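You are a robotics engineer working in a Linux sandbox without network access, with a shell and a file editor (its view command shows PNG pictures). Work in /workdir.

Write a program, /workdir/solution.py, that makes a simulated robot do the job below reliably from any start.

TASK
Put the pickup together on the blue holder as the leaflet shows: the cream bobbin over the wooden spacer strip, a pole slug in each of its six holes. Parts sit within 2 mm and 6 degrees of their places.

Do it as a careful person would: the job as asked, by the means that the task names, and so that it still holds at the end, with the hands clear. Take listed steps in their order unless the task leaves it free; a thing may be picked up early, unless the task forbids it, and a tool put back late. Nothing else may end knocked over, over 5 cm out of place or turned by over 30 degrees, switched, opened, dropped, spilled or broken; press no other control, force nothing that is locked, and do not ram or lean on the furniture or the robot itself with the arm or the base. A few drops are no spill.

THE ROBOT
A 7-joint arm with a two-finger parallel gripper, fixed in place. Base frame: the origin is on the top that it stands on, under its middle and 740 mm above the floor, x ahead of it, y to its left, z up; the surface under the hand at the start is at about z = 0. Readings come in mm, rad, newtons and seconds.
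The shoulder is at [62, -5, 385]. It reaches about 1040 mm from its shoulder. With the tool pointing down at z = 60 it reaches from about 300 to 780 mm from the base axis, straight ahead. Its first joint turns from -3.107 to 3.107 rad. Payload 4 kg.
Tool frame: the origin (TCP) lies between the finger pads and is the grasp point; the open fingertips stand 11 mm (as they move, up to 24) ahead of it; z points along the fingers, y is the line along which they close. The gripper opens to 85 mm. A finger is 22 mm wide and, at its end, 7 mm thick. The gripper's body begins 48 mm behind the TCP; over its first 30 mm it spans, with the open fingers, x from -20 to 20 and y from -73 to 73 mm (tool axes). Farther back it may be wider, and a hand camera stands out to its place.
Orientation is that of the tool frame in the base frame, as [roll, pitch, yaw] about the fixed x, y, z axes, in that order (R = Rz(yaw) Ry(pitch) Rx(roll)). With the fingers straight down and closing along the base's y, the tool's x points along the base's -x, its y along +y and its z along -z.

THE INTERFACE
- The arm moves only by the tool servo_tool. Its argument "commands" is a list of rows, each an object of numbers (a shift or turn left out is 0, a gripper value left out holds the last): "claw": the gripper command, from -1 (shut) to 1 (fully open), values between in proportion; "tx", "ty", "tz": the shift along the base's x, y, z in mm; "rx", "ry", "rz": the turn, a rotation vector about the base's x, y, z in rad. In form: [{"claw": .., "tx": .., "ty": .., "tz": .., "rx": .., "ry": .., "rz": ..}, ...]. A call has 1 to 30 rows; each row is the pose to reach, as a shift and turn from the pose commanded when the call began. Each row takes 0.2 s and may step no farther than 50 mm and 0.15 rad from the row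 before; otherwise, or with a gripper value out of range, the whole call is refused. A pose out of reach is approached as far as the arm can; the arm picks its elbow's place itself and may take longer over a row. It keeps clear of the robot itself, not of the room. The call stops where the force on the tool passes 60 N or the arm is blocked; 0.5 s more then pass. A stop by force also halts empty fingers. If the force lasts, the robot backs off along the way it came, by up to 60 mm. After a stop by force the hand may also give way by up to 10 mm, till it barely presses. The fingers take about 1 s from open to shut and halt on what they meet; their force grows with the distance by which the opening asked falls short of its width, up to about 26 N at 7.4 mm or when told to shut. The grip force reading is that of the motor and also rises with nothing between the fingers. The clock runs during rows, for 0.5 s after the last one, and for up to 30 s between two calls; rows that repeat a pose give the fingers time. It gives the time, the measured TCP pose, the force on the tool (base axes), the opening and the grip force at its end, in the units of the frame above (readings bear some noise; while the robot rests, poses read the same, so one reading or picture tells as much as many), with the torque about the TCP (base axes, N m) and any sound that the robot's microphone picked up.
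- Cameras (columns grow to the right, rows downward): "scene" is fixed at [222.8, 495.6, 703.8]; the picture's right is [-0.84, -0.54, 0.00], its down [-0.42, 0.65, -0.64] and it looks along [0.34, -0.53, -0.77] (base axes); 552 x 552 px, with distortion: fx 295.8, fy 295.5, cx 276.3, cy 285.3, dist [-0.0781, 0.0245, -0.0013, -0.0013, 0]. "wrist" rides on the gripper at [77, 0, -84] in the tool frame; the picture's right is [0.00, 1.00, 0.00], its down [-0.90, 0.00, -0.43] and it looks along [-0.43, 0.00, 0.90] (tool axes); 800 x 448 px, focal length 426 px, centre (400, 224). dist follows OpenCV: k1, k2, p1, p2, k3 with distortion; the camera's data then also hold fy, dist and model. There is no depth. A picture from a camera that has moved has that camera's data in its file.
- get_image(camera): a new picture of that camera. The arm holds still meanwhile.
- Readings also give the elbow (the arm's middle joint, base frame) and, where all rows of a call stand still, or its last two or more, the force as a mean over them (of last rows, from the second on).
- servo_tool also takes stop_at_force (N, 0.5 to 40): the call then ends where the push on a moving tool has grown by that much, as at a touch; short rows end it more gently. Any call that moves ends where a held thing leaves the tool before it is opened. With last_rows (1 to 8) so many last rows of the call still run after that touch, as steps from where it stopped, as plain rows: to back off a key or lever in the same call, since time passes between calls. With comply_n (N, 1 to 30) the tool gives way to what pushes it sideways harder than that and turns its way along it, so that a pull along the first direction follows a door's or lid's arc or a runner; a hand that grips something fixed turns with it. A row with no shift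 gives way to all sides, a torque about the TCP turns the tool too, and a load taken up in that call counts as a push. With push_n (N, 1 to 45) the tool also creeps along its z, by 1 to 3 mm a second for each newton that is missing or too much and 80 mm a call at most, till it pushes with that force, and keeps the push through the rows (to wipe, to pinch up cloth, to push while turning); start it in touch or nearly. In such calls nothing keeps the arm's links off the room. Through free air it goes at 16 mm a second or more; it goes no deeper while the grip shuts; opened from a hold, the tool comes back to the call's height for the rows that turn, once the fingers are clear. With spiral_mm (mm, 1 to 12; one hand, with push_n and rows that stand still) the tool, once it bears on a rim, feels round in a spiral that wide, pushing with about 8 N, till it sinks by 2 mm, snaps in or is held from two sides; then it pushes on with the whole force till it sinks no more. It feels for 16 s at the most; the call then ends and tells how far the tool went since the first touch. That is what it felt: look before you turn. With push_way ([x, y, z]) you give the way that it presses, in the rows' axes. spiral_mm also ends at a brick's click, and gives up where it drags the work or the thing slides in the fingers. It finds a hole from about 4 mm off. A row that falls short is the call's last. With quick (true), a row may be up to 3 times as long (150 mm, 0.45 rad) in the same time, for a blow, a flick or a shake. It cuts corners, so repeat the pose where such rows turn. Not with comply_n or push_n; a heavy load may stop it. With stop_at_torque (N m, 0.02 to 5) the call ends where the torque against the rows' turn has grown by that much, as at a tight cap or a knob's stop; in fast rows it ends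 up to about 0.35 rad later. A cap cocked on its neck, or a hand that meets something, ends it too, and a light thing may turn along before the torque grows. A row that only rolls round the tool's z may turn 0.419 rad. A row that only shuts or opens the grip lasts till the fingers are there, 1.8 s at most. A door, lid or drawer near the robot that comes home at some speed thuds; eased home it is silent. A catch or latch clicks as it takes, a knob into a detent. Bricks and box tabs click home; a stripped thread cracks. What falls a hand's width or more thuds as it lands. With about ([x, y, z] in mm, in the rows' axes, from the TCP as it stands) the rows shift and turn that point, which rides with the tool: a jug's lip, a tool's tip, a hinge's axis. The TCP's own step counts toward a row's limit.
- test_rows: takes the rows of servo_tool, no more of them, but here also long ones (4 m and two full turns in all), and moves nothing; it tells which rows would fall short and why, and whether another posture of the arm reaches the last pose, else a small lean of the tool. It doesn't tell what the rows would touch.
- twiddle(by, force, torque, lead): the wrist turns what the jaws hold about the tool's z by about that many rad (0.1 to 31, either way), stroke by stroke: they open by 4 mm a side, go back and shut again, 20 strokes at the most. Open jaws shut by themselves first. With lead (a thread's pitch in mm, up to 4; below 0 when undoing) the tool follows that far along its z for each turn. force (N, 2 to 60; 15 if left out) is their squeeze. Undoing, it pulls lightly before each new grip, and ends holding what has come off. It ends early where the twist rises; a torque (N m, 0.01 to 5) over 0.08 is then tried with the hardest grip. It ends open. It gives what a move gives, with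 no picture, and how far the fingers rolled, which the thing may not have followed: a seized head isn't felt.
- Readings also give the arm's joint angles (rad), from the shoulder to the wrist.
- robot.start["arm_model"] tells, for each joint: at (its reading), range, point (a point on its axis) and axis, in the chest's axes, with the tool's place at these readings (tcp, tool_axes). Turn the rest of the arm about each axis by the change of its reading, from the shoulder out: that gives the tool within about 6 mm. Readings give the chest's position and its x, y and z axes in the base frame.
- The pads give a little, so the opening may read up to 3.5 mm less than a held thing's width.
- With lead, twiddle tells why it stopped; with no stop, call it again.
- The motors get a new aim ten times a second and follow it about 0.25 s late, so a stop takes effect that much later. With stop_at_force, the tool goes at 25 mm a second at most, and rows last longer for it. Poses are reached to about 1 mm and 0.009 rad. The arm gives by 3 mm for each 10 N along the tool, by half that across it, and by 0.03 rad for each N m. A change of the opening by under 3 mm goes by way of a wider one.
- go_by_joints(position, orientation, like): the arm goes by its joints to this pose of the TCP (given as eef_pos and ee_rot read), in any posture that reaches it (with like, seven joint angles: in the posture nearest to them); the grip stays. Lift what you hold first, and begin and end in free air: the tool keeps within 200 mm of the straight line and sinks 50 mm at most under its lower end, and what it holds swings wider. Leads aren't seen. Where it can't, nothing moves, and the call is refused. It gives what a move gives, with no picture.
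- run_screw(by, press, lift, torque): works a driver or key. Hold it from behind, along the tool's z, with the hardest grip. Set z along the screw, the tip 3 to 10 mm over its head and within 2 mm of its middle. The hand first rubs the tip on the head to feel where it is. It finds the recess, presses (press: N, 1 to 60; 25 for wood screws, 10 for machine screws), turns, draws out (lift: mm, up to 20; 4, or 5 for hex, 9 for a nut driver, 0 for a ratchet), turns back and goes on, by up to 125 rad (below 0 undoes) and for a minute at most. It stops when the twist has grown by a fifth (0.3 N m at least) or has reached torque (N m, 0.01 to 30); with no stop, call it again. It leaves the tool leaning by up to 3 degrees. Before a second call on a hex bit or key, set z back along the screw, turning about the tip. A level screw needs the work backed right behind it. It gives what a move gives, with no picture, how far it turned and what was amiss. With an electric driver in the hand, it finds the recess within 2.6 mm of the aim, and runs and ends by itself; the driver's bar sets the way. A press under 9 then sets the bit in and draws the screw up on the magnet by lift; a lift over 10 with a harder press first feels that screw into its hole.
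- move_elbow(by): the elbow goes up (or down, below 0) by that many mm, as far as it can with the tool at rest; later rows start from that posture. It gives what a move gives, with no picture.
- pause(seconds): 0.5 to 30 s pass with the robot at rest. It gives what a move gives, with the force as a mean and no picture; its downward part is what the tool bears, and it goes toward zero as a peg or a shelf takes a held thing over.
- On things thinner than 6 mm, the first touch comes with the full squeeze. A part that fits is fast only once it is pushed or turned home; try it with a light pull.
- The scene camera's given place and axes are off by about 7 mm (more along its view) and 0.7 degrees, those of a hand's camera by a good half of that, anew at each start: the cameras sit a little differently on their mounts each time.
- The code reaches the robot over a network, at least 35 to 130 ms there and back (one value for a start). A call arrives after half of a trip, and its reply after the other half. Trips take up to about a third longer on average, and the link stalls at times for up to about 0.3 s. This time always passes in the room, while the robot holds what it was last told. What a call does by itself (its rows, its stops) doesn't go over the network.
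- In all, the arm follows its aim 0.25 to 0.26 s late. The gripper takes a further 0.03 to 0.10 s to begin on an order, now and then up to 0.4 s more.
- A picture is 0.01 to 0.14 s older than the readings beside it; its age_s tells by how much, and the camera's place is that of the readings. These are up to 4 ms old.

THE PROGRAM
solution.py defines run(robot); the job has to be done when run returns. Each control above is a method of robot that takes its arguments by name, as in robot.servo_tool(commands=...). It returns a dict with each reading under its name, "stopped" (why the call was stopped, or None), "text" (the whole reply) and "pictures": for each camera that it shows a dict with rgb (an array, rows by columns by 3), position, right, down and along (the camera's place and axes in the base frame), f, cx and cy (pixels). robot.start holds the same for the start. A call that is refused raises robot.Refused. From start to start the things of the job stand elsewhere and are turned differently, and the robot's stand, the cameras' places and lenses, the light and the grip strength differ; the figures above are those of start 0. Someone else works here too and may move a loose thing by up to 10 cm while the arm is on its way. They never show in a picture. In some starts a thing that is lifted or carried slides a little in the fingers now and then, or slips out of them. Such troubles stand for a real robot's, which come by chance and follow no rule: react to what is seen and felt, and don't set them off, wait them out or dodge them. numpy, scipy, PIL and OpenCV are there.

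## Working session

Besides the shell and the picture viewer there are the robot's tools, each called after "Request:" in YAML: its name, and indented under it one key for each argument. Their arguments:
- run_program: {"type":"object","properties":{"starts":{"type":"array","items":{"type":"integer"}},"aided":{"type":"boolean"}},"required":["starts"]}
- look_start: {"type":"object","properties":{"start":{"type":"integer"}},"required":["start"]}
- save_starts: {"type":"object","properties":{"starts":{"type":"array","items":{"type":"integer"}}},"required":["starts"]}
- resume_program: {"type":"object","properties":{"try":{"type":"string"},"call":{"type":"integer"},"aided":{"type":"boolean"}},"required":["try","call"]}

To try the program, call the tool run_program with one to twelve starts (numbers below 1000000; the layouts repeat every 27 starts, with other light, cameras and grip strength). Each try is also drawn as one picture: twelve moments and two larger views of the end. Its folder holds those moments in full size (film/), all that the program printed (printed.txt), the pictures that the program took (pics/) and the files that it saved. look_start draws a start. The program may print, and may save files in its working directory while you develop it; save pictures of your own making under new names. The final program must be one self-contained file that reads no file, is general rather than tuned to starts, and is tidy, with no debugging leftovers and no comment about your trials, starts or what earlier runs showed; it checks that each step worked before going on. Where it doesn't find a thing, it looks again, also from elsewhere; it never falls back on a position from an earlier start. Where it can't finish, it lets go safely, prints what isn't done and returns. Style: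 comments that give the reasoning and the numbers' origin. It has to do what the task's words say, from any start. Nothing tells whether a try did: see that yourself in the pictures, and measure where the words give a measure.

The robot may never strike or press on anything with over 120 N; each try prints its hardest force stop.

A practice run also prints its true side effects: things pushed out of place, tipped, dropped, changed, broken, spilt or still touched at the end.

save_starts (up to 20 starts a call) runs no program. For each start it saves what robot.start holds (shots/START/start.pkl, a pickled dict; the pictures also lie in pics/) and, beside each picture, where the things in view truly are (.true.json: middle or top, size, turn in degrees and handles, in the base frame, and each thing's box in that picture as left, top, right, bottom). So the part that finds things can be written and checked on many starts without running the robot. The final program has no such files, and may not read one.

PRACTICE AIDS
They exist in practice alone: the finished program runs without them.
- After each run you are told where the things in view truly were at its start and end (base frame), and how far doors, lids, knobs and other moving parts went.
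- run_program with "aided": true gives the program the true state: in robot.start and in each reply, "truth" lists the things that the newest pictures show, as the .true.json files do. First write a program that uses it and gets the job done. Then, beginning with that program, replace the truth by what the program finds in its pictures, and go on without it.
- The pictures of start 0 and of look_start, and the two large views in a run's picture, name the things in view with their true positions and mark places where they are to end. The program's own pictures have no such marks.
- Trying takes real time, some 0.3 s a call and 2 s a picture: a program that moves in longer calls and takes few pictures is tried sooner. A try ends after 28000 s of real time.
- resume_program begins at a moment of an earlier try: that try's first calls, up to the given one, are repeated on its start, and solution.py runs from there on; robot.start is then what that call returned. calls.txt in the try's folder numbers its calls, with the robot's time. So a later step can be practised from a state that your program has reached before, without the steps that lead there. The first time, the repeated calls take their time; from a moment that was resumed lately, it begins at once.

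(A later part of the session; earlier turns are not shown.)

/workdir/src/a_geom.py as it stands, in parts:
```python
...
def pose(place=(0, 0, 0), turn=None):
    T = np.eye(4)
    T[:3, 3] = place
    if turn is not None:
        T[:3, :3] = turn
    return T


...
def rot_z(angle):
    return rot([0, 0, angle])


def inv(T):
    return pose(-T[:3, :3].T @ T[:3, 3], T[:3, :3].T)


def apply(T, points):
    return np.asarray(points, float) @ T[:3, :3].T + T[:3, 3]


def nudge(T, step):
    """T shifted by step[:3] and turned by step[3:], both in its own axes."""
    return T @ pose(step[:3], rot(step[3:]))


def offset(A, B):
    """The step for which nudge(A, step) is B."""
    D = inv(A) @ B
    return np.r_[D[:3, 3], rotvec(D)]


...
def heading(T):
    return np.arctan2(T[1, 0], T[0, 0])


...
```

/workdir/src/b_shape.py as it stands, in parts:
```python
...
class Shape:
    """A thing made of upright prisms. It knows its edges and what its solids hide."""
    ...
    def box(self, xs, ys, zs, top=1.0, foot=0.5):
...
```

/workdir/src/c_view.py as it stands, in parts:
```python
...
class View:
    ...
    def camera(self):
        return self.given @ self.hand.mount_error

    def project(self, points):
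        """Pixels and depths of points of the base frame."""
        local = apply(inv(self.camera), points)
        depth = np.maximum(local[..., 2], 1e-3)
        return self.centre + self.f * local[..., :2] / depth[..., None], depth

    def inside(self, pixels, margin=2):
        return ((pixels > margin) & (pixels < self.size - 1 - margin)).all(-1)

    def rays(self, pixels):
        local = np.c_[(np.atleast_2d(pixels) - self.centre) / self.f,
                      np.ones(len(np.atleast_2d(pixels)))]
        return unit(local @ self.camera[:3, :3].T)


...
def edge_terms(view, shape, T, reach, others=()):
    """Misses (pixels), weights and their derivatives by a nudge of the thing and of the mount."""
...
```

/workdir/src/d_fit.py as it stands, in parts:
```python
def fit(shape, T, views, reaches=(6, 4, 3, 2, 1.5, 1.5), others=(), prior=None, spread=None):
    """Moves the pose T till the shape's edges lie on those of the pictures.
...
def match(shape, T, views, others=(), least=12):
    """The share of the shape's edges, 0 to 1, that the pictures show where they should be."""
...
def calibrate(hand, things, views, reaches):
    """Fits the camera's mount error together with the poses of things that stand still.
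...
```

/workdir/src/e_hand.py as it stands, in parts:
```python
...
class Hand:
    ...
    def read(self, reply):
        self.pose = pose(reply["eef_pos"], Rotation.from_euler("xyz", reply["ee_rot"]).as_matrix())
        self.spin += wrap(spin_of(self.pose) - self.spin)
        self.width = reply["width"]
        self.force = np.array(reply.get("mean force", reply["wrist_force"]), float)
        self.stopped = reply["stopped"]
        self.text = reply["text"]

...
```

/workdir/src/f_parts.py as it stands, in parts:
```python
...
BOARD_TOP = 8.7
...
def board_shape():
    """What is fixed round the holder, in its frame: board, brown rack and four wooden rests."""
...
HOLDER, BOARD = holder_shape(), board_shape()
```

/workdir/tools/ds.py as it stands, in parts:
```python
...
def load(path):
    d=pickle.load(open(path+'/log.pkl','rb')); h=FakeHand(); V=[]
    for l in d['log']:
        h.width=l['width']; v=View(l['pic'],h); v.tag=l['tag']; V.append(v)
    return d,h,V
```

```bash
cd /workdir; cat src/d_fit.py src/e_hand.py src/f_parts.py; cat tools/mk.sh tools/ds.py tools/dataset_run.py
```

```text
def fit(shape, T, views, reaches=(6, 4, 3, 2, 1.5, 1.5), others=(), prior=None, spread=None):
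    """Moves the pose T till the shape's edges lie on those of the pictures.

    reaches: how far (pixels) edges are looked for, round by round. prior and spread: a pose
    that is expected, and how far (mm and rad, own axes) the thing may be from it.
    """
    prior = T if prior is None else prior
    # Misses of neighbouring edge points go together, so that each counts as 1 pixel of error.
    pull = np.diag(1 / np.square(np.r_[10, 10, 10, 0.5, 0.5, 0.5] if spread is None else spread))
    for reach in reaches:
        normal, right = pull.copy(), pull @ offset(T, prior)
        for view in views:
            miss, weights, clear, by_thing, _ = edge_terms(view, shape, T, reach, others)
            weights = weights * clear / (1 + (miss / (0.35 * reach)) ** 2)
            normal += by_thing.T @ (by_thing * weights[:, None])
            right += by_thing.T @ (weights * miss)
        T = nudge(T, np.linalg.solve(normal, right))
    return T


def match(shape, T, views, others=(), least=12):
    """The share of the shape's edges, 0 to 1, that the pictures show where they should be."""
    found = total = 0.0
    for view in views:
        _, _, pixels, normals, weights = edges_in_view(view, shape, T, others)
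        miss, clear = find_edges(view, pixels, normals, 1.5)
        found += (weights * clear * np.exp(-(miss / 1.0) ** 2)).sum()
        total += weights.sum()
    return found / max(total, least)


def calibrate(hand, things, views, reaches):
    """Fits the camera's mount error together with the poses of things that stand still.

    things: pairs of shape and pose; gives the new poses. The pictures have to come from
    several sides, since only a turn of the hand tells the two apart.
    """
    poses = [T for _, T in things]
    size = 6 * len(things) + 6
    for reach in reaches:
        # The mount is off by about 4 mm and 0.007 rad; things move little in one round.
        pull = 1 / np.square(np.r_[np.tile([5, 5, 5, 0.1, 0.1, 0.1], len(things)),
                                   4, 4, 4, 0.007, 0.007, 0.007])
        normal, right = np.diag(pull), np.zeros(size)
        right[-6:] = pull[-6:] * offset(hand.mount_error, np.eye(4))
        for k, (shape, _) in enumerate(things):
            index = np.r_[6 * k:6 * k + 6, size - 6:size]
            for view in views:
                miss, weights, clear, by_thing, by_mount = edge_terms(view, shape, poses[k], reach)
                weights = weights * clear / (1 + (miss / (0.35 * reach)) ** 2)
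                both = np.c_[by_thing, by_mount]
                normal[np.ix_(index, index)] += both.T @ (both * weights[:, None])
                right[index] += both.T @ (weights * miss)
        step = np.linalg.solve(normal, right).reshape(-1, 6)
        poses = [nudge(T, s) for T, s in zip(poses, step)]
        hand.mount_error = nudge(hand.mount_error, step[-1])
    return poses


# ---------------------------------------------------------------------------------------------
# The arm and its hand.
# ---------------------------------------------------------------------------------------------

# The hand camera's nominal place in the tool frame, as the pictures' data give it.
CAMERA = pose([76.85, 0, -85.3], rot_y(np.radians(-25.5)) @ rot_z(np.pi / 2))
# From arm_model: shoulder, lengths of upper arm and forearm, wrist joint to TCP.
SHOULDER = np.array([60.0, 0.0, 385.0])
UPPER_ARM, FOREARM, WRIST = 421.0, 314.0, 309.5
POINT_DOWN = np.diag([-1.0, 1.0, -1.0])
OPEN = 85.0


def tip_ahead(width):
    """How far the fingertips stand ahead of the TCP at an opening (felt on a flat top)."""
    return float(np.interp(width, [0, 8, 21, 32, 42, 53, 64, 75, 85],
                           [24.2, 24.4, 24.2, 23.6, 22.5, 20.7, 18.1, 14.8, 11.0]))


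def gripper_shape(width):
    """Pads, fingers and links in the tool frame, outlined from the hand camera's pictures."""
    shape, tip, inner = Shape(), tip_ahead(width), width / 2
    for s in (1, -1):
        shape.box((-11.3, 11.3), (s * (inner - 0.4), s * (inner + 7.5)), (tip - 38, tip + 0.4))
        shape.box((-11, 11), (s * (inner + 7), s * (inner + 14)), (tip - 20, tip - 6), 0, 0)
        shape.box((-13, 13), (s * (inner + 2), s * (inner + 20)), (tip - 48, tip - 18), 0, 0)
        shape.box((-20, 20), (s * (inner + 1), s * 75), (tip - 75, tip - 40), 0, 0)
    return shape


def tool_turn(yaw, tilt=(0.0, 0.0)):
    """The tool turned by yaw about the vertical, then tilted by a level rotation vector."""
    return rot([*tilt, 0]) @ rot_z(yaw) @ POINT_DOWN


def yaw_and_tilt(T):
    tilt = swing(-UP, T[:3, 2])
    return heading(tilt.T @ T[:3, :3] @ POINT_DOWN), rotvec(tilt)[:2]


def wrist_of(T):
    return T[:3, 3] - WRIST * T[:3, 2] - SHOULDER


def bearing(T):
    """The direction from the shoulder to the wrist, seen from above."""
    wrist = wrist_of(T)
    return np.arctan2(wrist[1], wrist[0])


def spin_of(T):
    """About the last joint's angle: 0 with the camera away from the robot, +-pi toward it."""
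    return wrap(yaw_and_tilt(T)[0] - bearing(T) + np.pi)


def reachable(T):
    """Whether the arm gets there with its elbow up and some room to its joints' limits."""
    wrist = wrist_of(T)
    far = np.linalg.norm(wrist)
    if not 262 < far < UPPER_ARM + FOREARM - 12:
        return False
    bend = np.arccos((far ** 2 + FOREARM ** 2 - UPPER_ARM ** 2) / (2 * far * FOREARM))
    forearm = rot(unit(np.cross(UP, wrist)) * bend) @ wrist / far
    # The sixth joint ends at 2.04 rad, and near 0 the wrist would have to flip. The last joint
    # ends at 3.05 rad; the elbow makes up for the rest, unless the arm is stretched.
    return (0.3 < np.arccos(forearm @ T[:3, 2]) < 1.9
            and (far < 660 or abs(spin_of(T)) < 2.8))


class Hand:
    """Moves the tool to poses of the base frame and keeps the newest readings."""

    def __init__(self, robot):
        self.robot = robot
        self.mount_error = np.eye(4)
        self.spin = robot.start["joint angles"][6]
        self.read(robot.start)

    def read(self, reply):
        self.pose = pose(reply["eef_pos"], Rotation.from_euler("xyz", reply["ee_rot"]).as_matrix())
        self.spin += wrap(spin_of(self.pose) - self.spin)
        self.width = reply["width"]
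        self.force = np.array(reply.get("mean force", reply["wrist_force"]), float)
        self.stopped = reply["stopped"]
        self.text = reply["text"]

    def look(self):
        view = View(self.robot.get_image(camera="wrist")["pictures"]["wrist"], self)
        self.pose = view.tool
        return view

    def spin_for(self, T):
        """The last joint's angle at T, never by way of its end stop."""
        near = self.spin + wrap(spin_of(T) - self.spin)
        return near if abs(near) < np.pi + 0.25 else spin_of(T)

    def way(self, T, pace=40.0):
        """Poses from here to T, one for each row, eased in and out."""
        (yaw0, tilt0), (_, tilt1) = yaw_and_tilt(self.pose), yaw_and_tilt(T)
        turn = self.spin_for(T) - self.spin + wrap(bearing(T) - bearing(self.pose))
        shift = T[:3, 3] - self.pose[:3, 3]
        # A row may turn by 0.15 rad; easing makes the middle rows a quarter longer.
        angle = np.hypot(turn, np.linalg.norm(tilt1 - tilt0))
        count = int(np.ceil(max(np.linalg.norm(shift) / pace, angle / 0.11, 1e-6)))
        share = np.arange(1, count + 1) / count
        share -= 0.2 * np.sin(2 * np.pi * share) / (2 * np.pi)
        return [pose(self.pose[:3, 3] + s * shift,
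                     tool_turn(yaw0 + s * turn, tilt0 + s * (tilt1 - tilt0))) for s in share]

    def rows(self, poses):
        return [dict(zip(("tx", "ty", "tz", "rx", "ry", "rz"), map(float, np.r_[
            T[:3, 3] - self.pose[:3, 3], rotvec(T[:3, :3] @ self.pose[:3, :3].T)])))
            for T in poses]

    def servo(self, poses, **options):
        self.read(self.robot.servo_tool(commands=self.rows(poses), **options))

    def go(self, T, pace=40.0):
        """Through free air to T. Tells whether the tool got there."""
        poses = self.way(T, pace)
        # Rows are turns from the call's start, so that one call has to stay under half a turn.
        for part in np.array_split(np.arange(len(poses)), -(-len(poses) // 24)):
            self.servo([poses[k] for k in part])
            if self.stopped:
                break
        miss = offset(self.pose, T)
        return np.linalg.norm(miss[:3]) < 6 and np.linalg.norm(miss[3:]) < 0.04

    def grip(self, width):
        claw = float(np.clip(width / (OPEN / 2) - 1, -1, 1))
        self.read(self.robot.servo_tool(commands=[{"claw": claw}]))


# ---------------------------------------------------------------------------------------------
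# The parts. All sizes were measured with the hand camera, by fitting these models to close
# pictures from several sides. Each part's origin is the middle of its underside, x its long way.
# ---------------------------------------------------------------------------------------------

BOARD_TOP = 8.7
HOLDER_TOP = 16.0
PIN_X, PIN_Y = 31.0, 9.6                  # the baseplate's four brass pins
PLATE_TOP = 10.0
HOLE_XS = 10.0 * (np.arange(6) - 2.5)     # a bobbin's poles
SLUG_RADIUS, SLUG_LENGTH = 2.4, 14.0


def holder_shape():
    # Its edges are bevelled, so that they show 0.3 mm inside the 112 x 60 mm block.
    shape = Shape(3.0).box((-55.7, 55.7), (-29.7, 29.7), (0, HOLDER_TOP))
    for s in (1, -1):
        shape.peg(s * 41, 0, 1.9, (HOLDER_TOP, HOLDER_TOP + 5))
    return shape


def board_shape():
    """What is fixed round the holder, in its frame: board, brown rack and four wooden rests."""
    shape = Shape(6.0).box((-210, 210), (-90, 90), (-BOARD_TOP, 0))
    shape.box((85, 185), (-55, 15), (0, 4))
    for x, y in ((-165, 64), (-115, 64), (-160, 20), (-120, 20)):
        shape.box((x - 2.5, x + 2.5), (y - 12, y + 12), (0, 8))
    return shape


def baseplate_shape():
    """The dark keeper bar lies on its -y side."""
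    shape = Shape().box((-35.1, 35.1), (-18.9, 18.9), (PLATE_TOP - 1.5, PLATE_TOP), foot=0)
    shape.box((-34.9, 34.9), (-12.7, -6.6), (PLATE_TOP, PLATE_TOP + 3.9))
    for s in (1, -1):
        shape.box((s * 35, s * 47.4), (-6.9, 6.9), (0, 1.9), foot=0)
        shape.box((s * 33.5, s * 35), (-6.9, 6.9), (0, PLATE_TOP - 1.5), 0, 0)
        shape.ring(s * 41, 0, 1.9, 2.6)
        shape.box((s * 29, s * 32.5), (-4.9, 4.9), (PLATE_TOP, PLATE_TOP + 3), 0.6, 0.2)
        shape.peg(s * PIN_X, PIN_Y, 1.3, (PLATE_TOP, 21))
        shape.peg(s * PIN_X, -PIN_Y, 1.3, (PLATE_TOP + 3.9, 21))
    return shape


def spacer_shape():
    shape = Shape().box((-35, 35), (-3.1, 3.1), (0, 4))
    for s in (1, -1):
        shape.ring(s * PIN_X, 0, 4, 1.87).ring(s * PIN_X, 0, 0, 1.87, -1)
    return shape


def magnet_shape():
    return Shape().box((-27.95, 27.95), (-6, 6), (0, 3.9))


def bobbin_shape(screws):
    shape = Shape().stadium(26.65, 9.25, (11, 12), foot=0).stadium(26.65, 9.25, (0, 1), 0, 0.3)
    shape.stadium(26.65, 8.6, (1, 11), 0, 0, wall=1)
    for z, face in ((12, 1), (0, -1)):
        for x in (PIN_X, -PIN_X):
            shape.ring(x, 0, z, 1.75, face, 0.4 if screws else 1)
        for x in HOLE_XS:
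            if not screws:
                shape.ring(x, 0, z, 2.6, face)
            elif face > 0:
                shape.ring(x, 0, 13.4, 2.6).peg(x, 0, 2.4, (12, 13.3), wall=0)
    return shape


def slug_shape():
    shape = Shape(1.2).peg(0, 0, SLUG_RADIUS, (0.3, SLUG_LENGTH - 0.4))
    return shape.ring(0, 0, SLUG_LENGTH - 0.3, 2.3).ring(0, 0, 0.3, 2.3, -1)


HOLDER, BOARD = holder_shape(), board_shape()
#!/bin/bash
# mk.sh [extra file] -> solution.py
cd /workdir; cat src/*.py $@ > solution.py; python3 -m py_compile solution.py
import sys,pickle,time,glob
sys.path.insert(0,'/workdir/tools')
from lib import source
exec(source())
np.set_printoptions(precision=2,suppress=True,linewidth=200)
class FakeHand:
    def __init__(s): s.mount_error=np.eye(4); s.width=85
def load(path):
    d=pickle.load(open(path+'/log.pkl','rb')); h=FakeHand(); V=[]
    for l in d['log']:
        h.width=l['width']; v=View(l['pic'],h); v.tag=l['tag']; V.append(v)
    return d,h,V

import pickle
def aim_at(point,far,yaw,tilt):
    R=tool_turn(yaw,tilt)
    return pose(point-R@(CAMERA[:3,3]+far*CAMERA[:3,2]),R)
BODY=np.array([(0,45,0,15),(0,-45,0,15),(0,50,-50,26),(0,-50,-50,26),(81,0,-97,28),(0,0,-110,45),(-50,0,-105,28),(56,30,-150,25),(56,-30,-150,25),(0,0,-180,48),(0,0,-260,50)],float)
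def run(robot):
    hand=Hand(robot); log=[]; truth={}
    def shot(tag):
        g=robot.get_image(camera='wrist'); w=g['pictures']['wrist']
        for t in g.get('truth',[]): truth[(t['name'],tuple(t['centre']))]=t
        log.append(dict(tag=tag,pic=w,width=hand.width))
    for t in robot.start['truth']: truth[(t['name'],tuple(t['centre']))]=t
    sp=[t for t in truth.values() if t['name']=='spacer strip'][0]
    Rb=rot_z(np.radians(sp['yaw'])); B=pose(np.array(sp['centre'])*[1,1,0]-Rb@[-140,64,0],Rb)
    def safe(T):
        p=apply(inv(B)@T,BODY[:,:3]); r=BODY[:,3]+20
        return not ((p[:,0]-r<-228)&(p[:,2]-r<270)&(p[:,1]-r<80)).any()
    def visit(tag,pt,far,spin,pitch):
        pt=apply(B,pt); best=None
        az=np.arctan2(pt[1],pt[0]-60)
        for ds in (0,.3,-.3,.6,-.6):
          for out in (0,.15,.3,.45,-.15,-.3):
            for df in (0,40,80):
                yaw=spin+ds+az-np.pi
                tilt=pitch*np.array([-np.sin(yaw),np.cos(yaw)])+out*np.array([np.sin(az),-np.cos(az)])
                T=aim_at(pt,far+df,yaw,tilt); c=abs(ds)+2*abs(out)+df/100
                if (best is None or c<best[0]) and reachable(T) and safe(T): best=(c,T)
        if best is None: print('none',tag,pt); return
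        T=best[1]
        if not all(safe(q) for q in hand.way(T)):
            hand.go(pose(hand.pose[:3,3]*[1,1,0]+[0,0,max(hand.pose[2,3],250)],hand.pose[:3,:3]))
            if not all(safe(q) for q in hand.way(T)): print('skip',tag); return
        if not hand.go(T): print('short',tag,offset(hand.pose,T).round(2),hand.stopped)
        shot(tag)
    s=1 if hand.spin>0 else -1
    hand.go(pose(hand.pose[:3,3]*[1,1,0]+[0,0,320],hand.pose[:3,:3]))
    for pt,spin in (((0,0,0),2.4),((200,0,0),2.0),((200,0,0),.8),((0,0,0),0),((-200,60,0),-.5),((-200,-60,0),-1.6)):
        visit('high',pt,430,s*spin,.15)
    for spin,pitch in ((-2.5,0),(-1.5,.35),(-.5,-.25),(.5,.3),(1.5,-.25),(2.5,.1)):
        visit('cal',(0,0,25),185,s*spin,pitch)
    for y,spin,d in ((140,1.7,1),(30,0,-1),(-80,-1.7,1)):
        for x in (-190,-95,0,95,180,260)[::d]:
            visit('mid',(x,y,0),250,s*spin,.2)
    pickle.dump(dict(log=log,truth=list(truth.values()),B=B),open('log.pkl','wb'))
```

```bash
cd /workdir; cat tools/lib.py tools/montage.py; ls runs/012_start0 runs/012_start0/pics | head -60; ls shots/3 shots/3/pics; python3 -c "
import json;d=json.load(open('shots/3/pics/000_scene.true.json'));print(json.dumps(d)[:3000])"
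```

```text
import glob
def source(upto='z'):
    return ''.join(open(f).read() for f in sorted(glob.glob('/workdir/src/*.py')) if f.split('/')[-1][0]<=upto)
import sys, cv2, numpy as np
def montage(files,out,cols,scale=1.0):
    ims=[cv2.imread(f) for f in files]
    ims=[cv2.resize(i,None,fx=scale,fy=scale,interpolation=cv2.INTER_AREA if scale<1 else cv2.INTER_CUBIC) for i in ims]
    h=max(i.shape[0] for i in ims); w=max(i.shape[1] for i in ims)
    rows=(len(ims)+cols-1)//cols
    M=np.zeros((rows*h,cols*w,3),np.uint8)
    for k,i in enumerate(ims):
        r,c=divmod(k,cols); M[r*h:r*h+i.shape[0],c*w:c*w+i.shape[1]]=i
        cv2.putText(M,files[k][-32:],(c*w+3,r*h+12),0,0.4,(0,255,255),1)
    cv2.imwrite(out,M)
if __name__=='__main__':
    montage(sys.argv[4:],sys.argv[1],int(sys.argv[2]),float(sys.argv[3]))
runs/012_start0:
calls.txt
film
film.png
log.pkl
pics
printed.txt
solution.py

runs/012_start0/pics:
000_scene.json
000_scene.png
000_wrist.json
000_wrist.png
003_wrist.json
003_wrist.png
005_wrist.json
005_wrist.png
008_wrist.json
008_wrist.png
010_wrist.json
010_wrist.png
012_wrist.json
012_wrist.png
015_wrist.json
015_wrist.png
017_wrist.json
017_wrist.png
020_wrist.json
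020_wrist.png
022_wrist.json
022_wrist.png
025_wrist.json
025_wrist.png
027_wrist.json
027_wrist.png
030_wrist.json
030_wrist.png
033_wrist.json
033_wrist.png
035_wrist.json
035_wrist.png
038_wrist.json
038_wrist.png
040_wrist.json
040_wrist.png
042_wrist.json
042_wrist.png
045_wrist.json
045_wrist.png
047_wrist.json
047_wrist.png
049_wrist.json
049_wrist.png
051_wrist.json
051_wrist.png
053_wrist.json
053_wrist.png
056_wrist.json
056_wrist.png
shots/3:
pics
start.pkl

shots/3/pics:
000_scene.json
000_scene.png
000_scene.true.json
000_wrist.json
000_wrist.png
000_wrist.true.json
{"time_s": 0.0, "things": [{"name": "pickup baseplate", "centre": [636.0, 444.0, 20.0], "size": [95.0, 38.0, 22.0], "yaw": -76.0, "tilt": 0, "foot_top_z": [9.0, 31.0], "box": [197, 298, 220, 320]}, {"name": "bar magnet", "centre": [618.0, 240.0, 2.0], "size": [56.0, 12.0, 4.0], "yaw": 9.0, "tilt": 0, "foot_top_z": [0.0, 4.0], "box": [252, 281, 266, 290]}, {"name": "spacer strip", "centre": [660.0, 331.0, 19.0], "size": [70.0, 6.0, 4.0], "yaw": -180.0, "tilt": 0, "foot_top_z": [17.0, 21.0], "box": [226, 283, 238, 294]}, {"name": "black bobbin", "centre": [342.0, 318.0, 15.0], "size": [72.0, 18.0, 12.0], "yaw": 35.0, "tilt": 0, "foot_top_z": [9.0, 21.0], "box": [285, 338, 309, 349]}, {"name": "cream bobbin", "centre": [601.0, 283.0, 6.0], "size": [72.0, 18.0, 12.0], "yaw": -175.0, "tilt": 0, "foot_top_z": [0.0, 12.0], "box": [245, 286, 260, 299]}, {"name": "pole slug", "centre": [500.0, 300.0, 7.0], "size": [5.0, 5.0, 14.0], "yaw": 141.0, "tilt": 0, "foot_top_z": [0.0, 14.0]}, {"name": "pole slug", "centre": [581.0, 339.0, 16.0], "size": [5.0, 5.0, 14.0], "yaw": 30.0, "tilt": 0, "foot_top_z": [9.0, 23.0]}, {"name": "thumbwheel", "centre": [560.0, 20.0, 25.0], "size": [20.0, 20.0, 6.0], "yaw": 180.0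, "tilt": 0, "foot_top_z": [22.0, 28.0]}, {"name": "switch tip", "centre": [560.0, -20.0, 23.0], "size": [12.0, 12.0, 18.0], "yaw": 180.0, "tilt": 0, "foot_top_z": [14.0, 32.0]}, {"name": "thumbwheel", "centre": [560.0, 60.0, 25.0], "size": [20.0, 20.0, 6.0], "yaw": 180.0, "tilt": 0, "foot_top_z": [22.0, 28.0]}, {"name": "thumbwheel block", "centre": [560.0, 20.0, 15.0], "size": [48.0, 124.0, 29.0], "yaw": 180.0, "tilt": 0, "foot_top_z": [0.0, 29.0], "box": [296, 254, 327, 276]}, {"name": "pick tin", "centre": [455.0, 96.0, 9.0], "size": [60.0, 40.0, 17.0], "yaw": 178.0, "tilt": 0, "foot_top_z": [0.0, 17.0], "box": [309, 281, 328, 297]}, {"name": "dome knob", "centre": [633.0, -26.0, 9.0], "size": [21.0, 21.0, 18.0], "yaw": -180.0, "tilt": 0, "foot_top_z": [0.0, 19.0], "box": [304, 249, 309, 255]}, {"name": "dome knob", "centre": [633.0, 32.0, 9.0], "size": [21.0, 21.0, 18.0], "yaw": -180.0, "tilt": 0, "foot_top_z": [0.0, 19.0], "box": [294, 254, 299, 260]}, {"name": "string box", "centre": [455.0, 172.0, 9.0], "size": [78.0, 46.0, 18.0], "yaw": -177.0, "tilt": 0, "foot_top_z": [0.0, 18.0], "box": [291, 289, 317, 310]}, {"name": "dome knob", "centre": [633.0, 90.0, 9.0], "size": [21.0, 21.0, 18.0], "yaw": -180.0, "tilt": 0, "foot_top_z": [0.0, 19.0], "box": [283, 260, 289, 268]}]}
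```

View /workdir/start0/pics/000_scene.png

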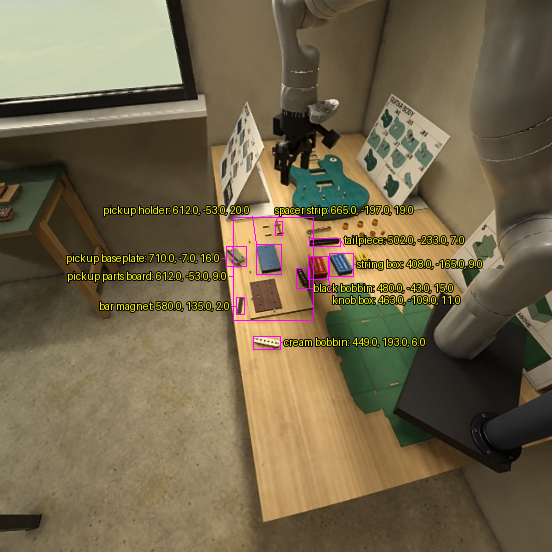

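```bash
cd /workdir; f=$(ls runs/012_start3/pics/*wrist.png); set -- $f; python3 tools/montage.py pics/m.png 2 1.0 ${2} ${4} ${6} ${16} ${20} ${22}; echo $#
```

```text
29
```

View /workdir/pics/m.png

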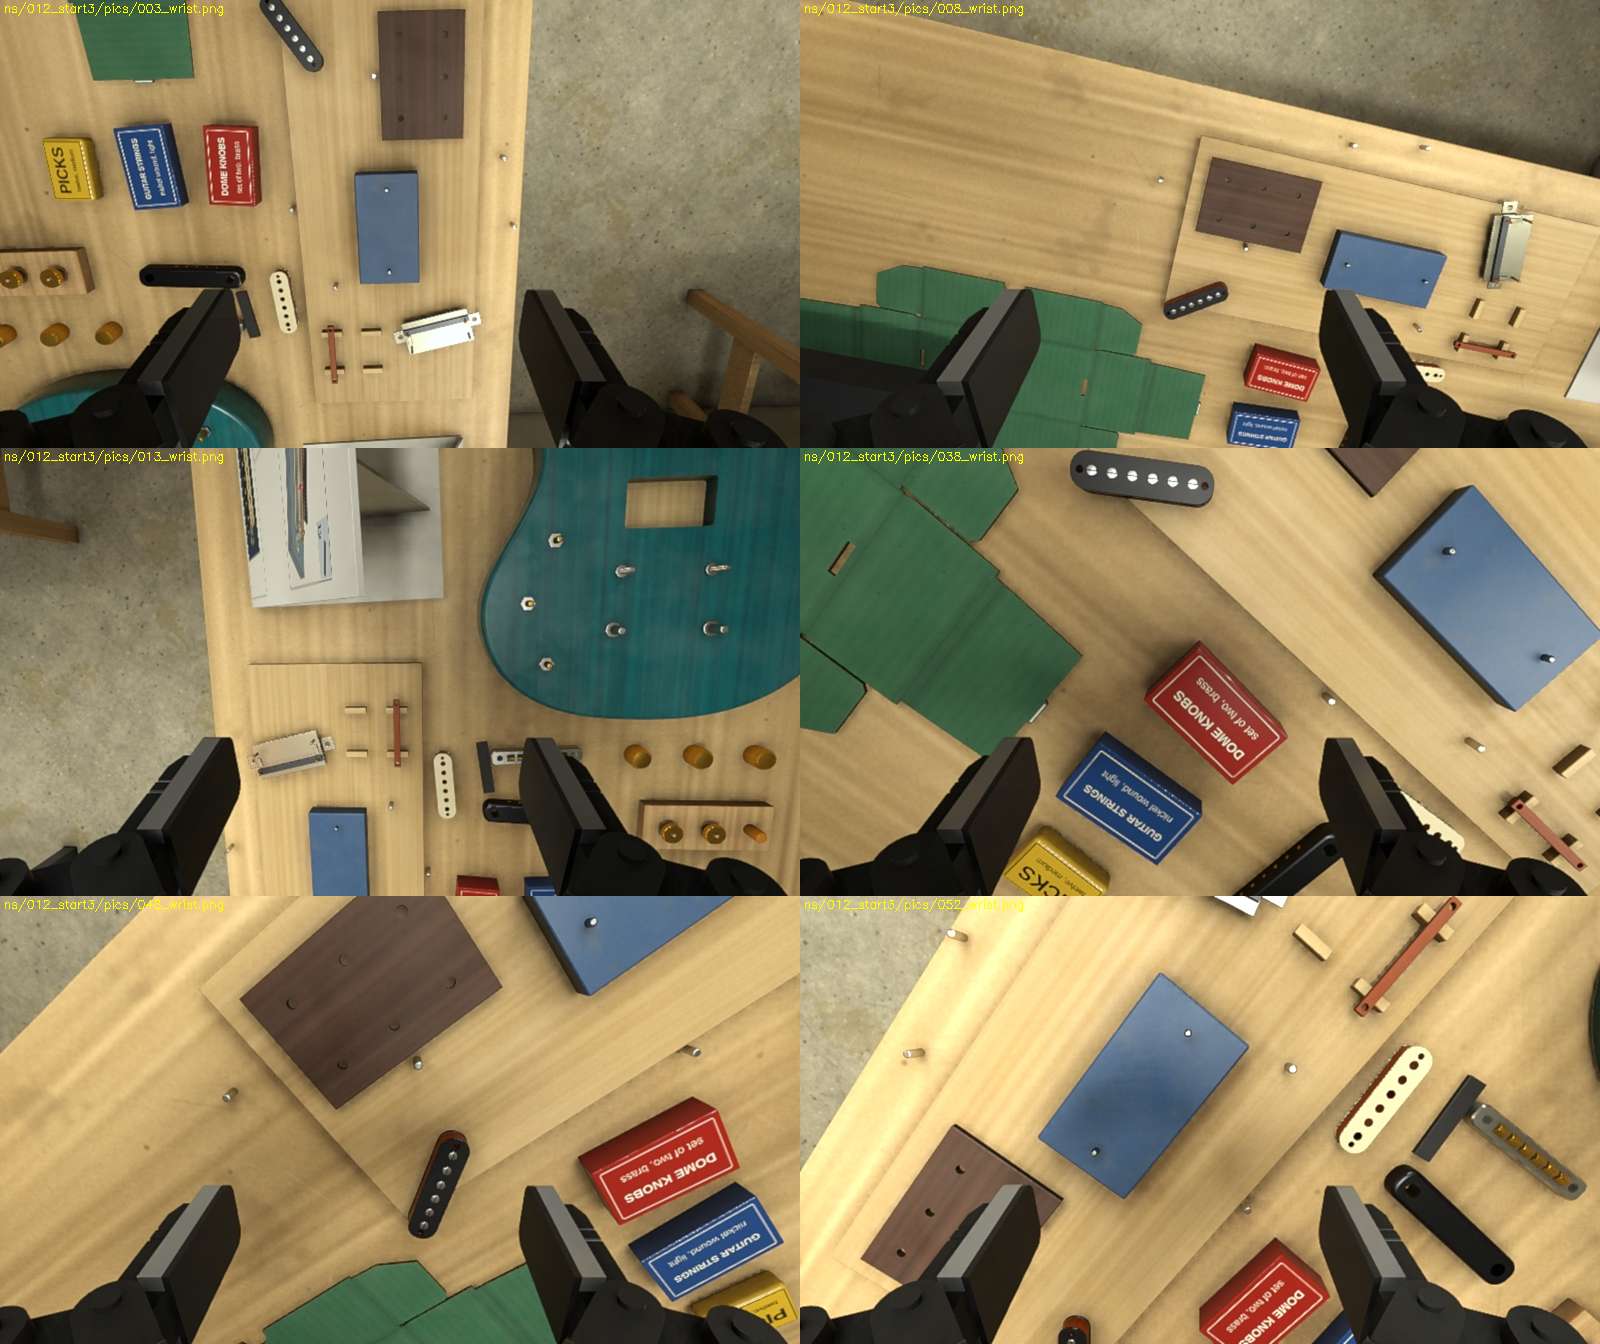

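```bash
cd /workdir; cat > /tmp/t.py <<'E'
exec(open('/workdir/tools/ds.py').read())
import json
for s in range(27):
    st=pickle.load(open(f'shots/{s}/start.pkl','rb'))
    th={}
    for c in ('scene','wrist'):
        for t in json.load(open(f'shots/{s}/pics/000_{c}.true.json'))['things']: th[(t['name'],tuple(t['centre']))]=t
    h=[t for t in th.values() if t['name']=='pickup holder']
    sp=[t for t in th.values() if t['name']=='spacer strip']
    print(s,np.round(st['eef_pos']),np.round(st['ee_rot'],1),'j7 %.1f'%st['joint angles'][6],[(t['centre'],t['yaw']) for t in h], [(t['centre'],t['yaw']) for t in sp] if not h else '')
print(st.keys())
E
python3 /tmp/t.py
```

```text
0 [548. -85. 319.] [-3.1  0.   3.1] j7 -2.5 [([612.0, -53.0, 20.0], 135.0)] 
1 [469. -44. 352.] [-3.1  0.  -3.1] j7 -2.7 [] [([610.0, 331.0, 19.0], 180.0)]
2 [503. 170. 270.] [3.1 0.  3.1] j7 2.4 [] [([610.0, 331.0, 19.0], -180.0)]
3 [482.   1. 314.] [ 3.1  0.  -3.1] j7 2.5 [] [([660.0, 331.0, 19.0], -180.0)]
4 [384. 386. 316.] [ 3.1  0.  -3.1] j7 2.2 [([470.0, 89.0, 20.0], 135.0)] 
5 [375. 292. 302.] [ 3.1  0.  -3.1] j7 2.3 [([470.0, 395.0, 20.0], -180.0)] 
6 [170. 451. 306.] [ 3.1  0.  -3.1] j7 1.8 [] [([610.0, 331.0, 19.0], -180.0)]
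7 [488. 198. 290.] [-3.1  0.   3.1] j7 2.4 [] [([610.0, 331.0, 19.0], 180.0)]
8 [355. 360. 288.] [ 3.1  0.  -3.1] j7 2.2 [([470.0, 395.0, 20.0], 180.0)] 
9 [ 382. -296.  318.] [-3.1  0.  -3.1] j7 -2.3 [] [([665.0, -197.0, 19.0], 135.0)]
10 [484. 248. 357.] [3.1 0.  3.1] j7 2.4 [([520.0, 395.0, 20.0], -180.0)] 
11 [544.   4. 266.] [3.1 0.  3.1] j7 2.6 [] [([610.0, 331.0, 19.0], 180.0)]
12 [163. 396. 271.] [ 3.1  0.  -3.1] j7 1.7 [] [([610.0, 331.0, 19.0], 180.0)]
13 [328. 271. 356.] [-3.1  0.   3.1] j7 2.3 [] [([610.0, 331.0, 19.0], 180.0)]
14 [526. 115. 265.] [-3.1  0.   3.1] j7 2.5 [([612.0, -53.0, 20.0], 135.0)] 
15 [ 28. 422. 327.] [3.1 0.  3.1] j7 1.5 [] [([610.0, 331.0, 19.0], 180.0)]
16 [511.  47. 275.] [-3.1  0.  -3.1] j7 2.4 [] [([660.0, 331.0, 19.0], -180.0)]
17 [537. 114. 271.] [3.1 0.  3.1] j7 2.5 [([612.0, -53.0, 20.0], 135.0)] 
18 [ 422. -323.  271.] [3.1 0.  3.1] j7 -2.3 [] [([665.0, -197.0, 19.0], 135.0)]
19 [484. 248. 309.] [-3.1  0.   3.1] j7 2.4 [([470.0, 395.0, 20.0], -180.0)] 
20 [ 65. 414. 352.] [3.1 0.  3.1] j7 1.6 [] [([610.0, 331.0, 19.0], 180.0)]
21 [549.  48. 250.] [-3.1  0.  -3.1] j7 2.5 [([612.0, -53.0, 20.0], 135.0)] 
22 [385. 384. 328.] [ 3.1  0.  -3.1] j7 2.2 [([470.0, 395.0, 20.0], 180.0)] 
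23 [ 431. -286.  315.] [-3.1  0.   3.1] j7 -2.3 [] [([665.0, -197.0, 19.0], 135.0)]
24 [ 63. 462. 260.] [ 3.1  0.  -3.1] j7 1.5 [] [([660.0, 331.0, 19.0], -180.0)]
25 [265. 350. 301.] [3.1 0.  3.1] j7 2.1 [] [([610.0, 331.0, 19.0], -180.0)]
26 [537. -84. 304.] [-3.1  0.  -3.1] j7 -2.5 [([612.0, -53.0, 20.0], 135.0)] 
dict_keys(['stopped', 'text', 'clock', 'eef_pos', 'ee_rot', 'wrist_force', 'ft_torque', 'width', 'gripper_force', 'joint angles', 'elbow', 'chest position', 'chest axes', 'pictures', 'arm_model'])
```

```bash
cd /workdir; python3 - <<'E'
import re
s=open('src/f_parts.py').read()
a=s.index('def board_shape'); b=s.index('def baseplate_shape')
s=s[:a]+'''def board_shape():
    """What is fixed round the holder, in its frame: board, brown rack and four wooden rests."""
    shape = Shape(6.0).box((-210, 210), (-90, 90), (-BOARD_TOP, 0), 0.3, 0)
    shape.box((85, 195), (-73, 3), (0, 4))
    for x in (-163, -117):
        for y in (64, 22):
            shape.box((x - 3, x + 3), (y - 11, y + 11), (0, 8), 0.3, 0)
    return shape


'''+s[b:]
open('src/f_parts.py','w').write(s)
E
cat > /tmp/t.py <<'E'
exec(open('/workdir/tools/ds.py').read())
d,h,V=load('runs/012_start3')
H=d['B']@pose([0,0,BOARD_TOP])
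cal=[v for v in V if v.tag in('cal','high')]
H=fit(HOLDER,H,cal,(12,8,6,4))
H,=calibrate(h,[(HOLDER,H)],cal,(8,6,4,3,2,2,1.5,1.5))
print(H,offset(np.eye(4),h.mount_error))
# leaflet corners: show the high views
for k,v in enumerate(V):
    px,_=v.project(apply(H,[[-260,-30,130]]))
    if v.inside(px)[0]: print(k,v.tag,px)
pickle.dump((H,h.mount_error),open('/tmp/cal3.pkl','wb'))
E
python3 /tmp/t.py
```

```text
[[ -1.    -0.     0.02 520.26]
 [  0.    -1.     0.09 393.7 ]
 [  0.02   0.09   1.     2.32]
 [  0.     0.     0.     1.  ]] [-1.53 -2.37  3.63 -0.    0.03  0.  ]
4 high [[236.7  167.78]]
5 high [[283.22 200.67]]
```

```bash
cd /workdir; python3 - <<'E'
s=open('src/d_fit.py').read()
a=s.index('def calibrate')
s=s[:a]+'''def calibrate(hand, shape, T, views, reaches, spread):
    """Fits the camera's mount error together with the pose of a thing that stands still.

    The pictures have to come from several sides, since only a turn of the hand tells the two
    apart. The mount is off by about 4 mm and 0.007 rad.
    """
    prior = T
    pull = np.diag(1 / np.square(np.r_[spread, 4, 4, 4, 0.007, 0.007, 0.007]))
    for reach in reaches:
        normal = pull.copy()
        right = pull @ np.r_[offset(T, prior), offset(hand.mount_error, np.eye(4))]
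        for view in views:
            miss, weights, clear, by_thing, by_mount = edge_terms(view, shape, T, reach)
            weights = weights * clear / (1 + (miss / (0.35 * reach)) ** 2)
            both = np.c_[by_thing, by_mount]
            normal += both.T @ (both * weights[:, None])
            right += both.T @ (weights * miss)
        step = np.linalg.solve(normal, right)
        T, hand.mount_error = nudge(T, step[:6]), nudge(hand.mount_error, step[6:])
    return T
'''
open('src/d_fit.py','w').write(s)
E
cat > /tmp/t.py <<'E'
exec(open('/workdir/tools/ds.py').read())
for r in (0,3):
  d,h,V=load(f'runs/012_start{r}')
  for tags in (('cal',),('cal','high'),('cal','high','mid')):
    h.mount_error=np.eye(4)
    H=d['B']@pose([0,0,BOARD_TOP])
    cal=[v for v in V if v.tag in tags]
    t=time.time()
    H=calibrate(h,HOLDER,H,cal,(24,20,16,12,8,6,4,3,2,2,1.5,1.5),[20,20,.1,1e-4,1e-4,.1])
    m=offset(np.eye(4),h.mount_error)
    print(r,tags,H[:3,3],np.degrees(heading(H)).round(2),m[:3],(m[3:]*1000),[round(match(HOLDER,H,[v]),2) for v in cal[:12]],time.time()-t)
  pickle.dump((H,h.mount_error),open(f'/tmp/cal{r}.pkl','wb'))
E
python3 /tmp/t.py
```

```text
0 ('cal',) [611.41 -52.96   8.78] 135.55 [ 3.82 -0.43 -2.17] [ 3.28  2.77 -4.59] [np.float64(0.6), np.float64(0.84), np.float64(0.63), np.float64(0.8), np.float64(0.6), np.float64(0.34)] 0.14617609977722168
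0 ('cal', 'high') [611.48 -52.98   8.79] 135.12 [ 3.27 -0.38 -2.25] [3.6  5.55 3.23] [np.float64(0.77), np.float64(0.8), np.float64(0.61), np.float64(0.73), np.float64(0.74), np.float64(0.76), np.float64(0.6), np.float64(0.83), np.float64(0.62), np.float64(0.8), np.float64(0.57), np.float64(0.34)] 0.29558801651000977
0 ('cal', 'high', 'mid') [611.47 -52.88   8.73] 135.05 [ 3.22 -0.7  -2.16] [2.22 5.05 4.53] [np.float64(0.78), np.float64(0.78), np.float64(0.62), np.float64(0.76), np.float64(0.65), np.float64(0.75), np.float64(0.44), np.float64(0.76), np.float64(0.62), np.float64(0.72), np.float64(0.61), np.float64(0.5)] 0.5263917446136475
3 ('cal',) [519.87 394.97   8.82] 179.78 [ 5.68 -0.36 -8.06] [-7.16  5.21 -0.93] [np.float64(0.63), np.float64(0.8), np.float64(0.69), np.float64(0.64), np.float64(0.6), np.float64(0.73)] 0.12741446495056152
3 ('cal', 'high') [519.86 394.9    8.75] -179.97 [ 5.19  1.22 -8.44] [ 0.88  7.89 -4.71] [np.float64(0.67), np.float64(0.7), np.float64(0.75), np.float64(0.62), np.float64(0.73), np.float64(0.77), np.float64(0.6), np.float64(0.72), np.float64(0.7), np.float64(0.55), np.float64(0.62), np.float64(0.69)] 0.4114558696746826
3 ('cal', 'high', 'mid') [519.99 394.9    8.73] -179.99 [ 5.04  1.31 -7.83] [ 0.98  8.17 -4.47] [np.float64(0.67), np.float64(0.64), np.float64(0.67), np.float64(0.59), np.float64(0.72), np.float64(0.77), np.float64(0.54), np.float64(0.69), np.float64(0.7), np.float64(0.69), np.float64(0.53), np.float64(0.71)] 0.500943660736084
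```

```bash
cd /workdir; cat > /tmp/t.py <<'E'
exec(open('/workdir/tools/ds.py').read())
ims=[]
for r in (3,0):
  d,h,V=load(f'runs/012_start{r}')
  H,h.mount_error=pickle.load(open(f'/tmp/cal{r}.pkl','rb'))
  for k,v in enumerate(V):
    px,_=v.project(apply(H,[[-260,-50,60]]))
    if v.inside(px)[0] and v.tag!='cal':
        im=v.rgb[...,::-1].copy(); cv2.putText(im,f'{r}/{k}',(5,20),0,.7,(0,0,255),2); ims.append(im); print(r,k,apply(inv(H),v.camera[:3,3]))
ims=ims[:6]
while len(ims)%2: ims.append(ims[0]*0)
cv2.imwrite('pics/m.png',np.vstack([np.hstack(ims[i:i+2]) for i in range(0,len(ims),2)]))
E
python3 /tmp/t.py
```

```text
3 4 [-269.53   95.95  422.14]
3 5 [-165.19  118.59  389.84]
3 22 [-177.02   45.65  288.65]
0 0 [ 21.48 125.63 404.94]
0 4 [-221.48  -10.8   419.92]
0 5 [ -77.19 -132.33  398.8 ]
0 22 [-173.62   39.42  324.99]
0 23 [-64.58 -70.25 208.94]
```

View /workdir/pics/m.png

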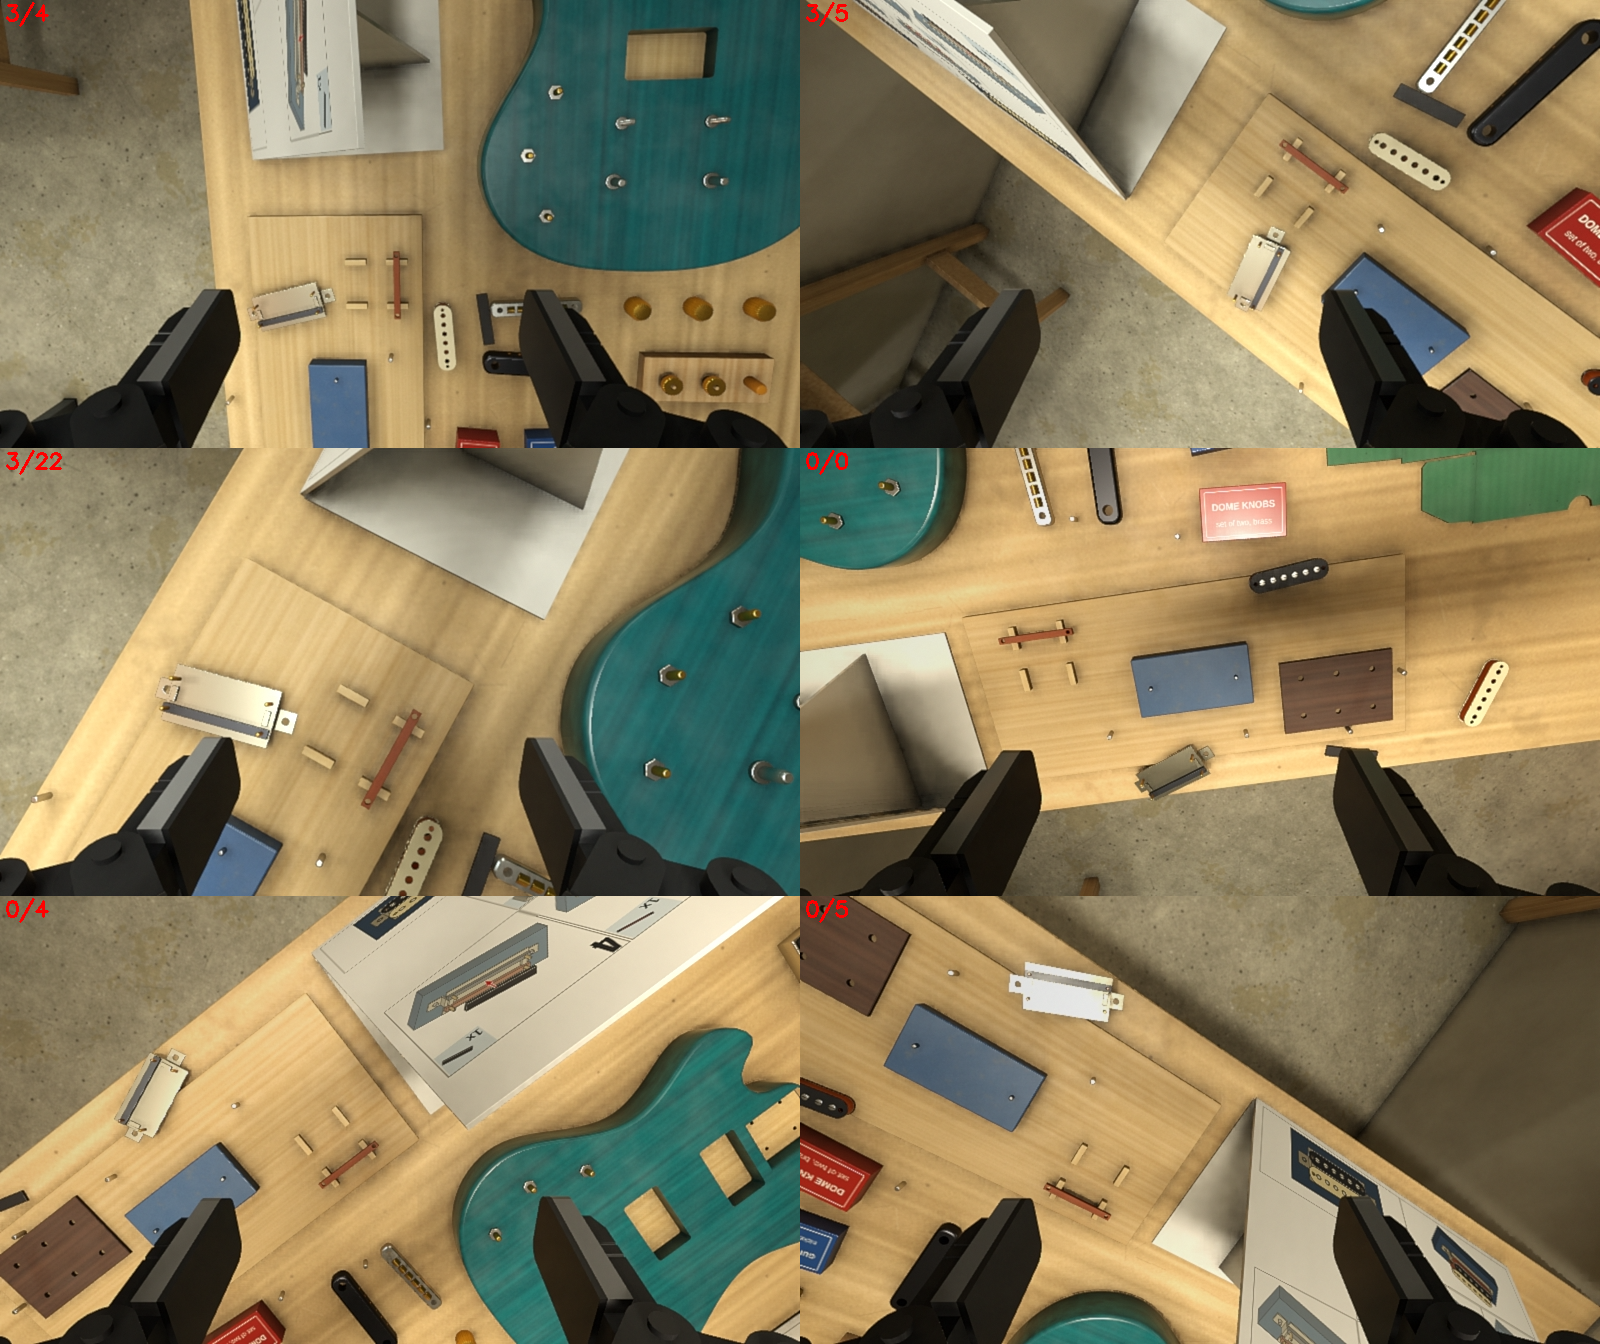

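```bash
cd /workdir; cat > /tmp/t.py <<'E'
exec(open('/workdir/tools/ds.py').read())
import json
def onplane(v,px,z):
    r=v.rays(np.array(px,float))[0]; c=v.camera[:3,3]; return c+r*(z-c[2])/r[2]
d,h,V=load('runs/012_start3'); H,h.mount_error=pickle.load(open('/tmp/cal3.pkl','rb'))
for px in ((253,158),(442,150)): print(apply(inv(H),onplane(V[4],px,0)))
print('top',apply(inv(H),onplane(V[4],(362,152),266)),apply(inv(H),onplane(V[4],(352,0),266)))
print([ (t['name'],t['centre'],t['size'],t['yaw']) for t in d['truth'] if 'leaf' in t['name'] or 'stand' in t['name']])
d,h,V=load('runs/012_start0'); H,h.mount_error=pickle.load(open('/tmp/cal0.pkl','rb'))
for px in ((314,60),(432,217)): print(apply(inv(H),onplane(V[4],px,0)))
print('top',apply(inv(H),onplane(V[4],(467,230),266)),apply(inv(H),onplane(V[4],(800,3),266)))
print([ (t['name'],t['centre'],t['size'],t['yaw']) for t in d['truth'] if 'leaf' in t['name'] or 'stand' in t['name']])
for s in range(27):
    th={}
    for c in ('scene','wrist'):
        for t in json.load(open(f'shots/{s}/pics/000_{c}.true.json'))['things']: th[(t['name'],tuple(t['centre']))]=t
    sp=[t for t in th.values() if t['name']=='spacer strip'][0]
    Rb=rot_z(np.radians(sp['yaw'])); B=pose(np.array(sp['centre'])*[1,1,0]-Rb@[-140,64,0],Rb)
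    print(s,B[:2,3],[(t['name'],apply(inv(B),t['centre']),t['size']) for t in th.values() if 'leaf' in t['name']])
E
python3 /tmp/t.py
```

```text
[-268.68  -81.69   -8.72]
[-273.12  110.81   -8.72]
top [-270.72   71.03  257.28] [-325.34   69.14  257.28]
[('leaflet', [1000.0, 387.0, 133.0], [420.0, 193.0, 265.0], -178.0)]
[-236.97 -112.13   -8.73]
[-236.27   78.01   -8.73]
top [-234.96   35.57  257.27] [-388.77   43.86  257.27]
[('leaflet', [938.0, -356.0, 133.0], [420.0, 193.0, 265.0], 134.0)]
0 [611.26 -52.75] []
1 [470. 395.] []
2 [470. 395.] []
3 [520. 395.] []
4 [470.26  88.25] []
5 [470. 395.] []
6 [470. 395.] []
7 [470. 395.] []
8 [470. 395.] []
9 [611.26 -52.75] []
10 [520. 395.] []
11 [470. 395.] []
12 [470. 395.] []
13 [470. 395.] []
14 [611.26 -52.75] []
15 [470. 395.] []
16 [520. 395.] []
17 [611.26 -52.75] []
18 [611.26 -52.75] []
19 [470. 395.] []
20 [470. 395.] []
21 [611.26 -52.75] []
22 [470. 395.] []
23 [611.26 -52.75] []
24 [520. 395.] []
25 [470. 395.] []
26 [611.26 -52.75] []
```

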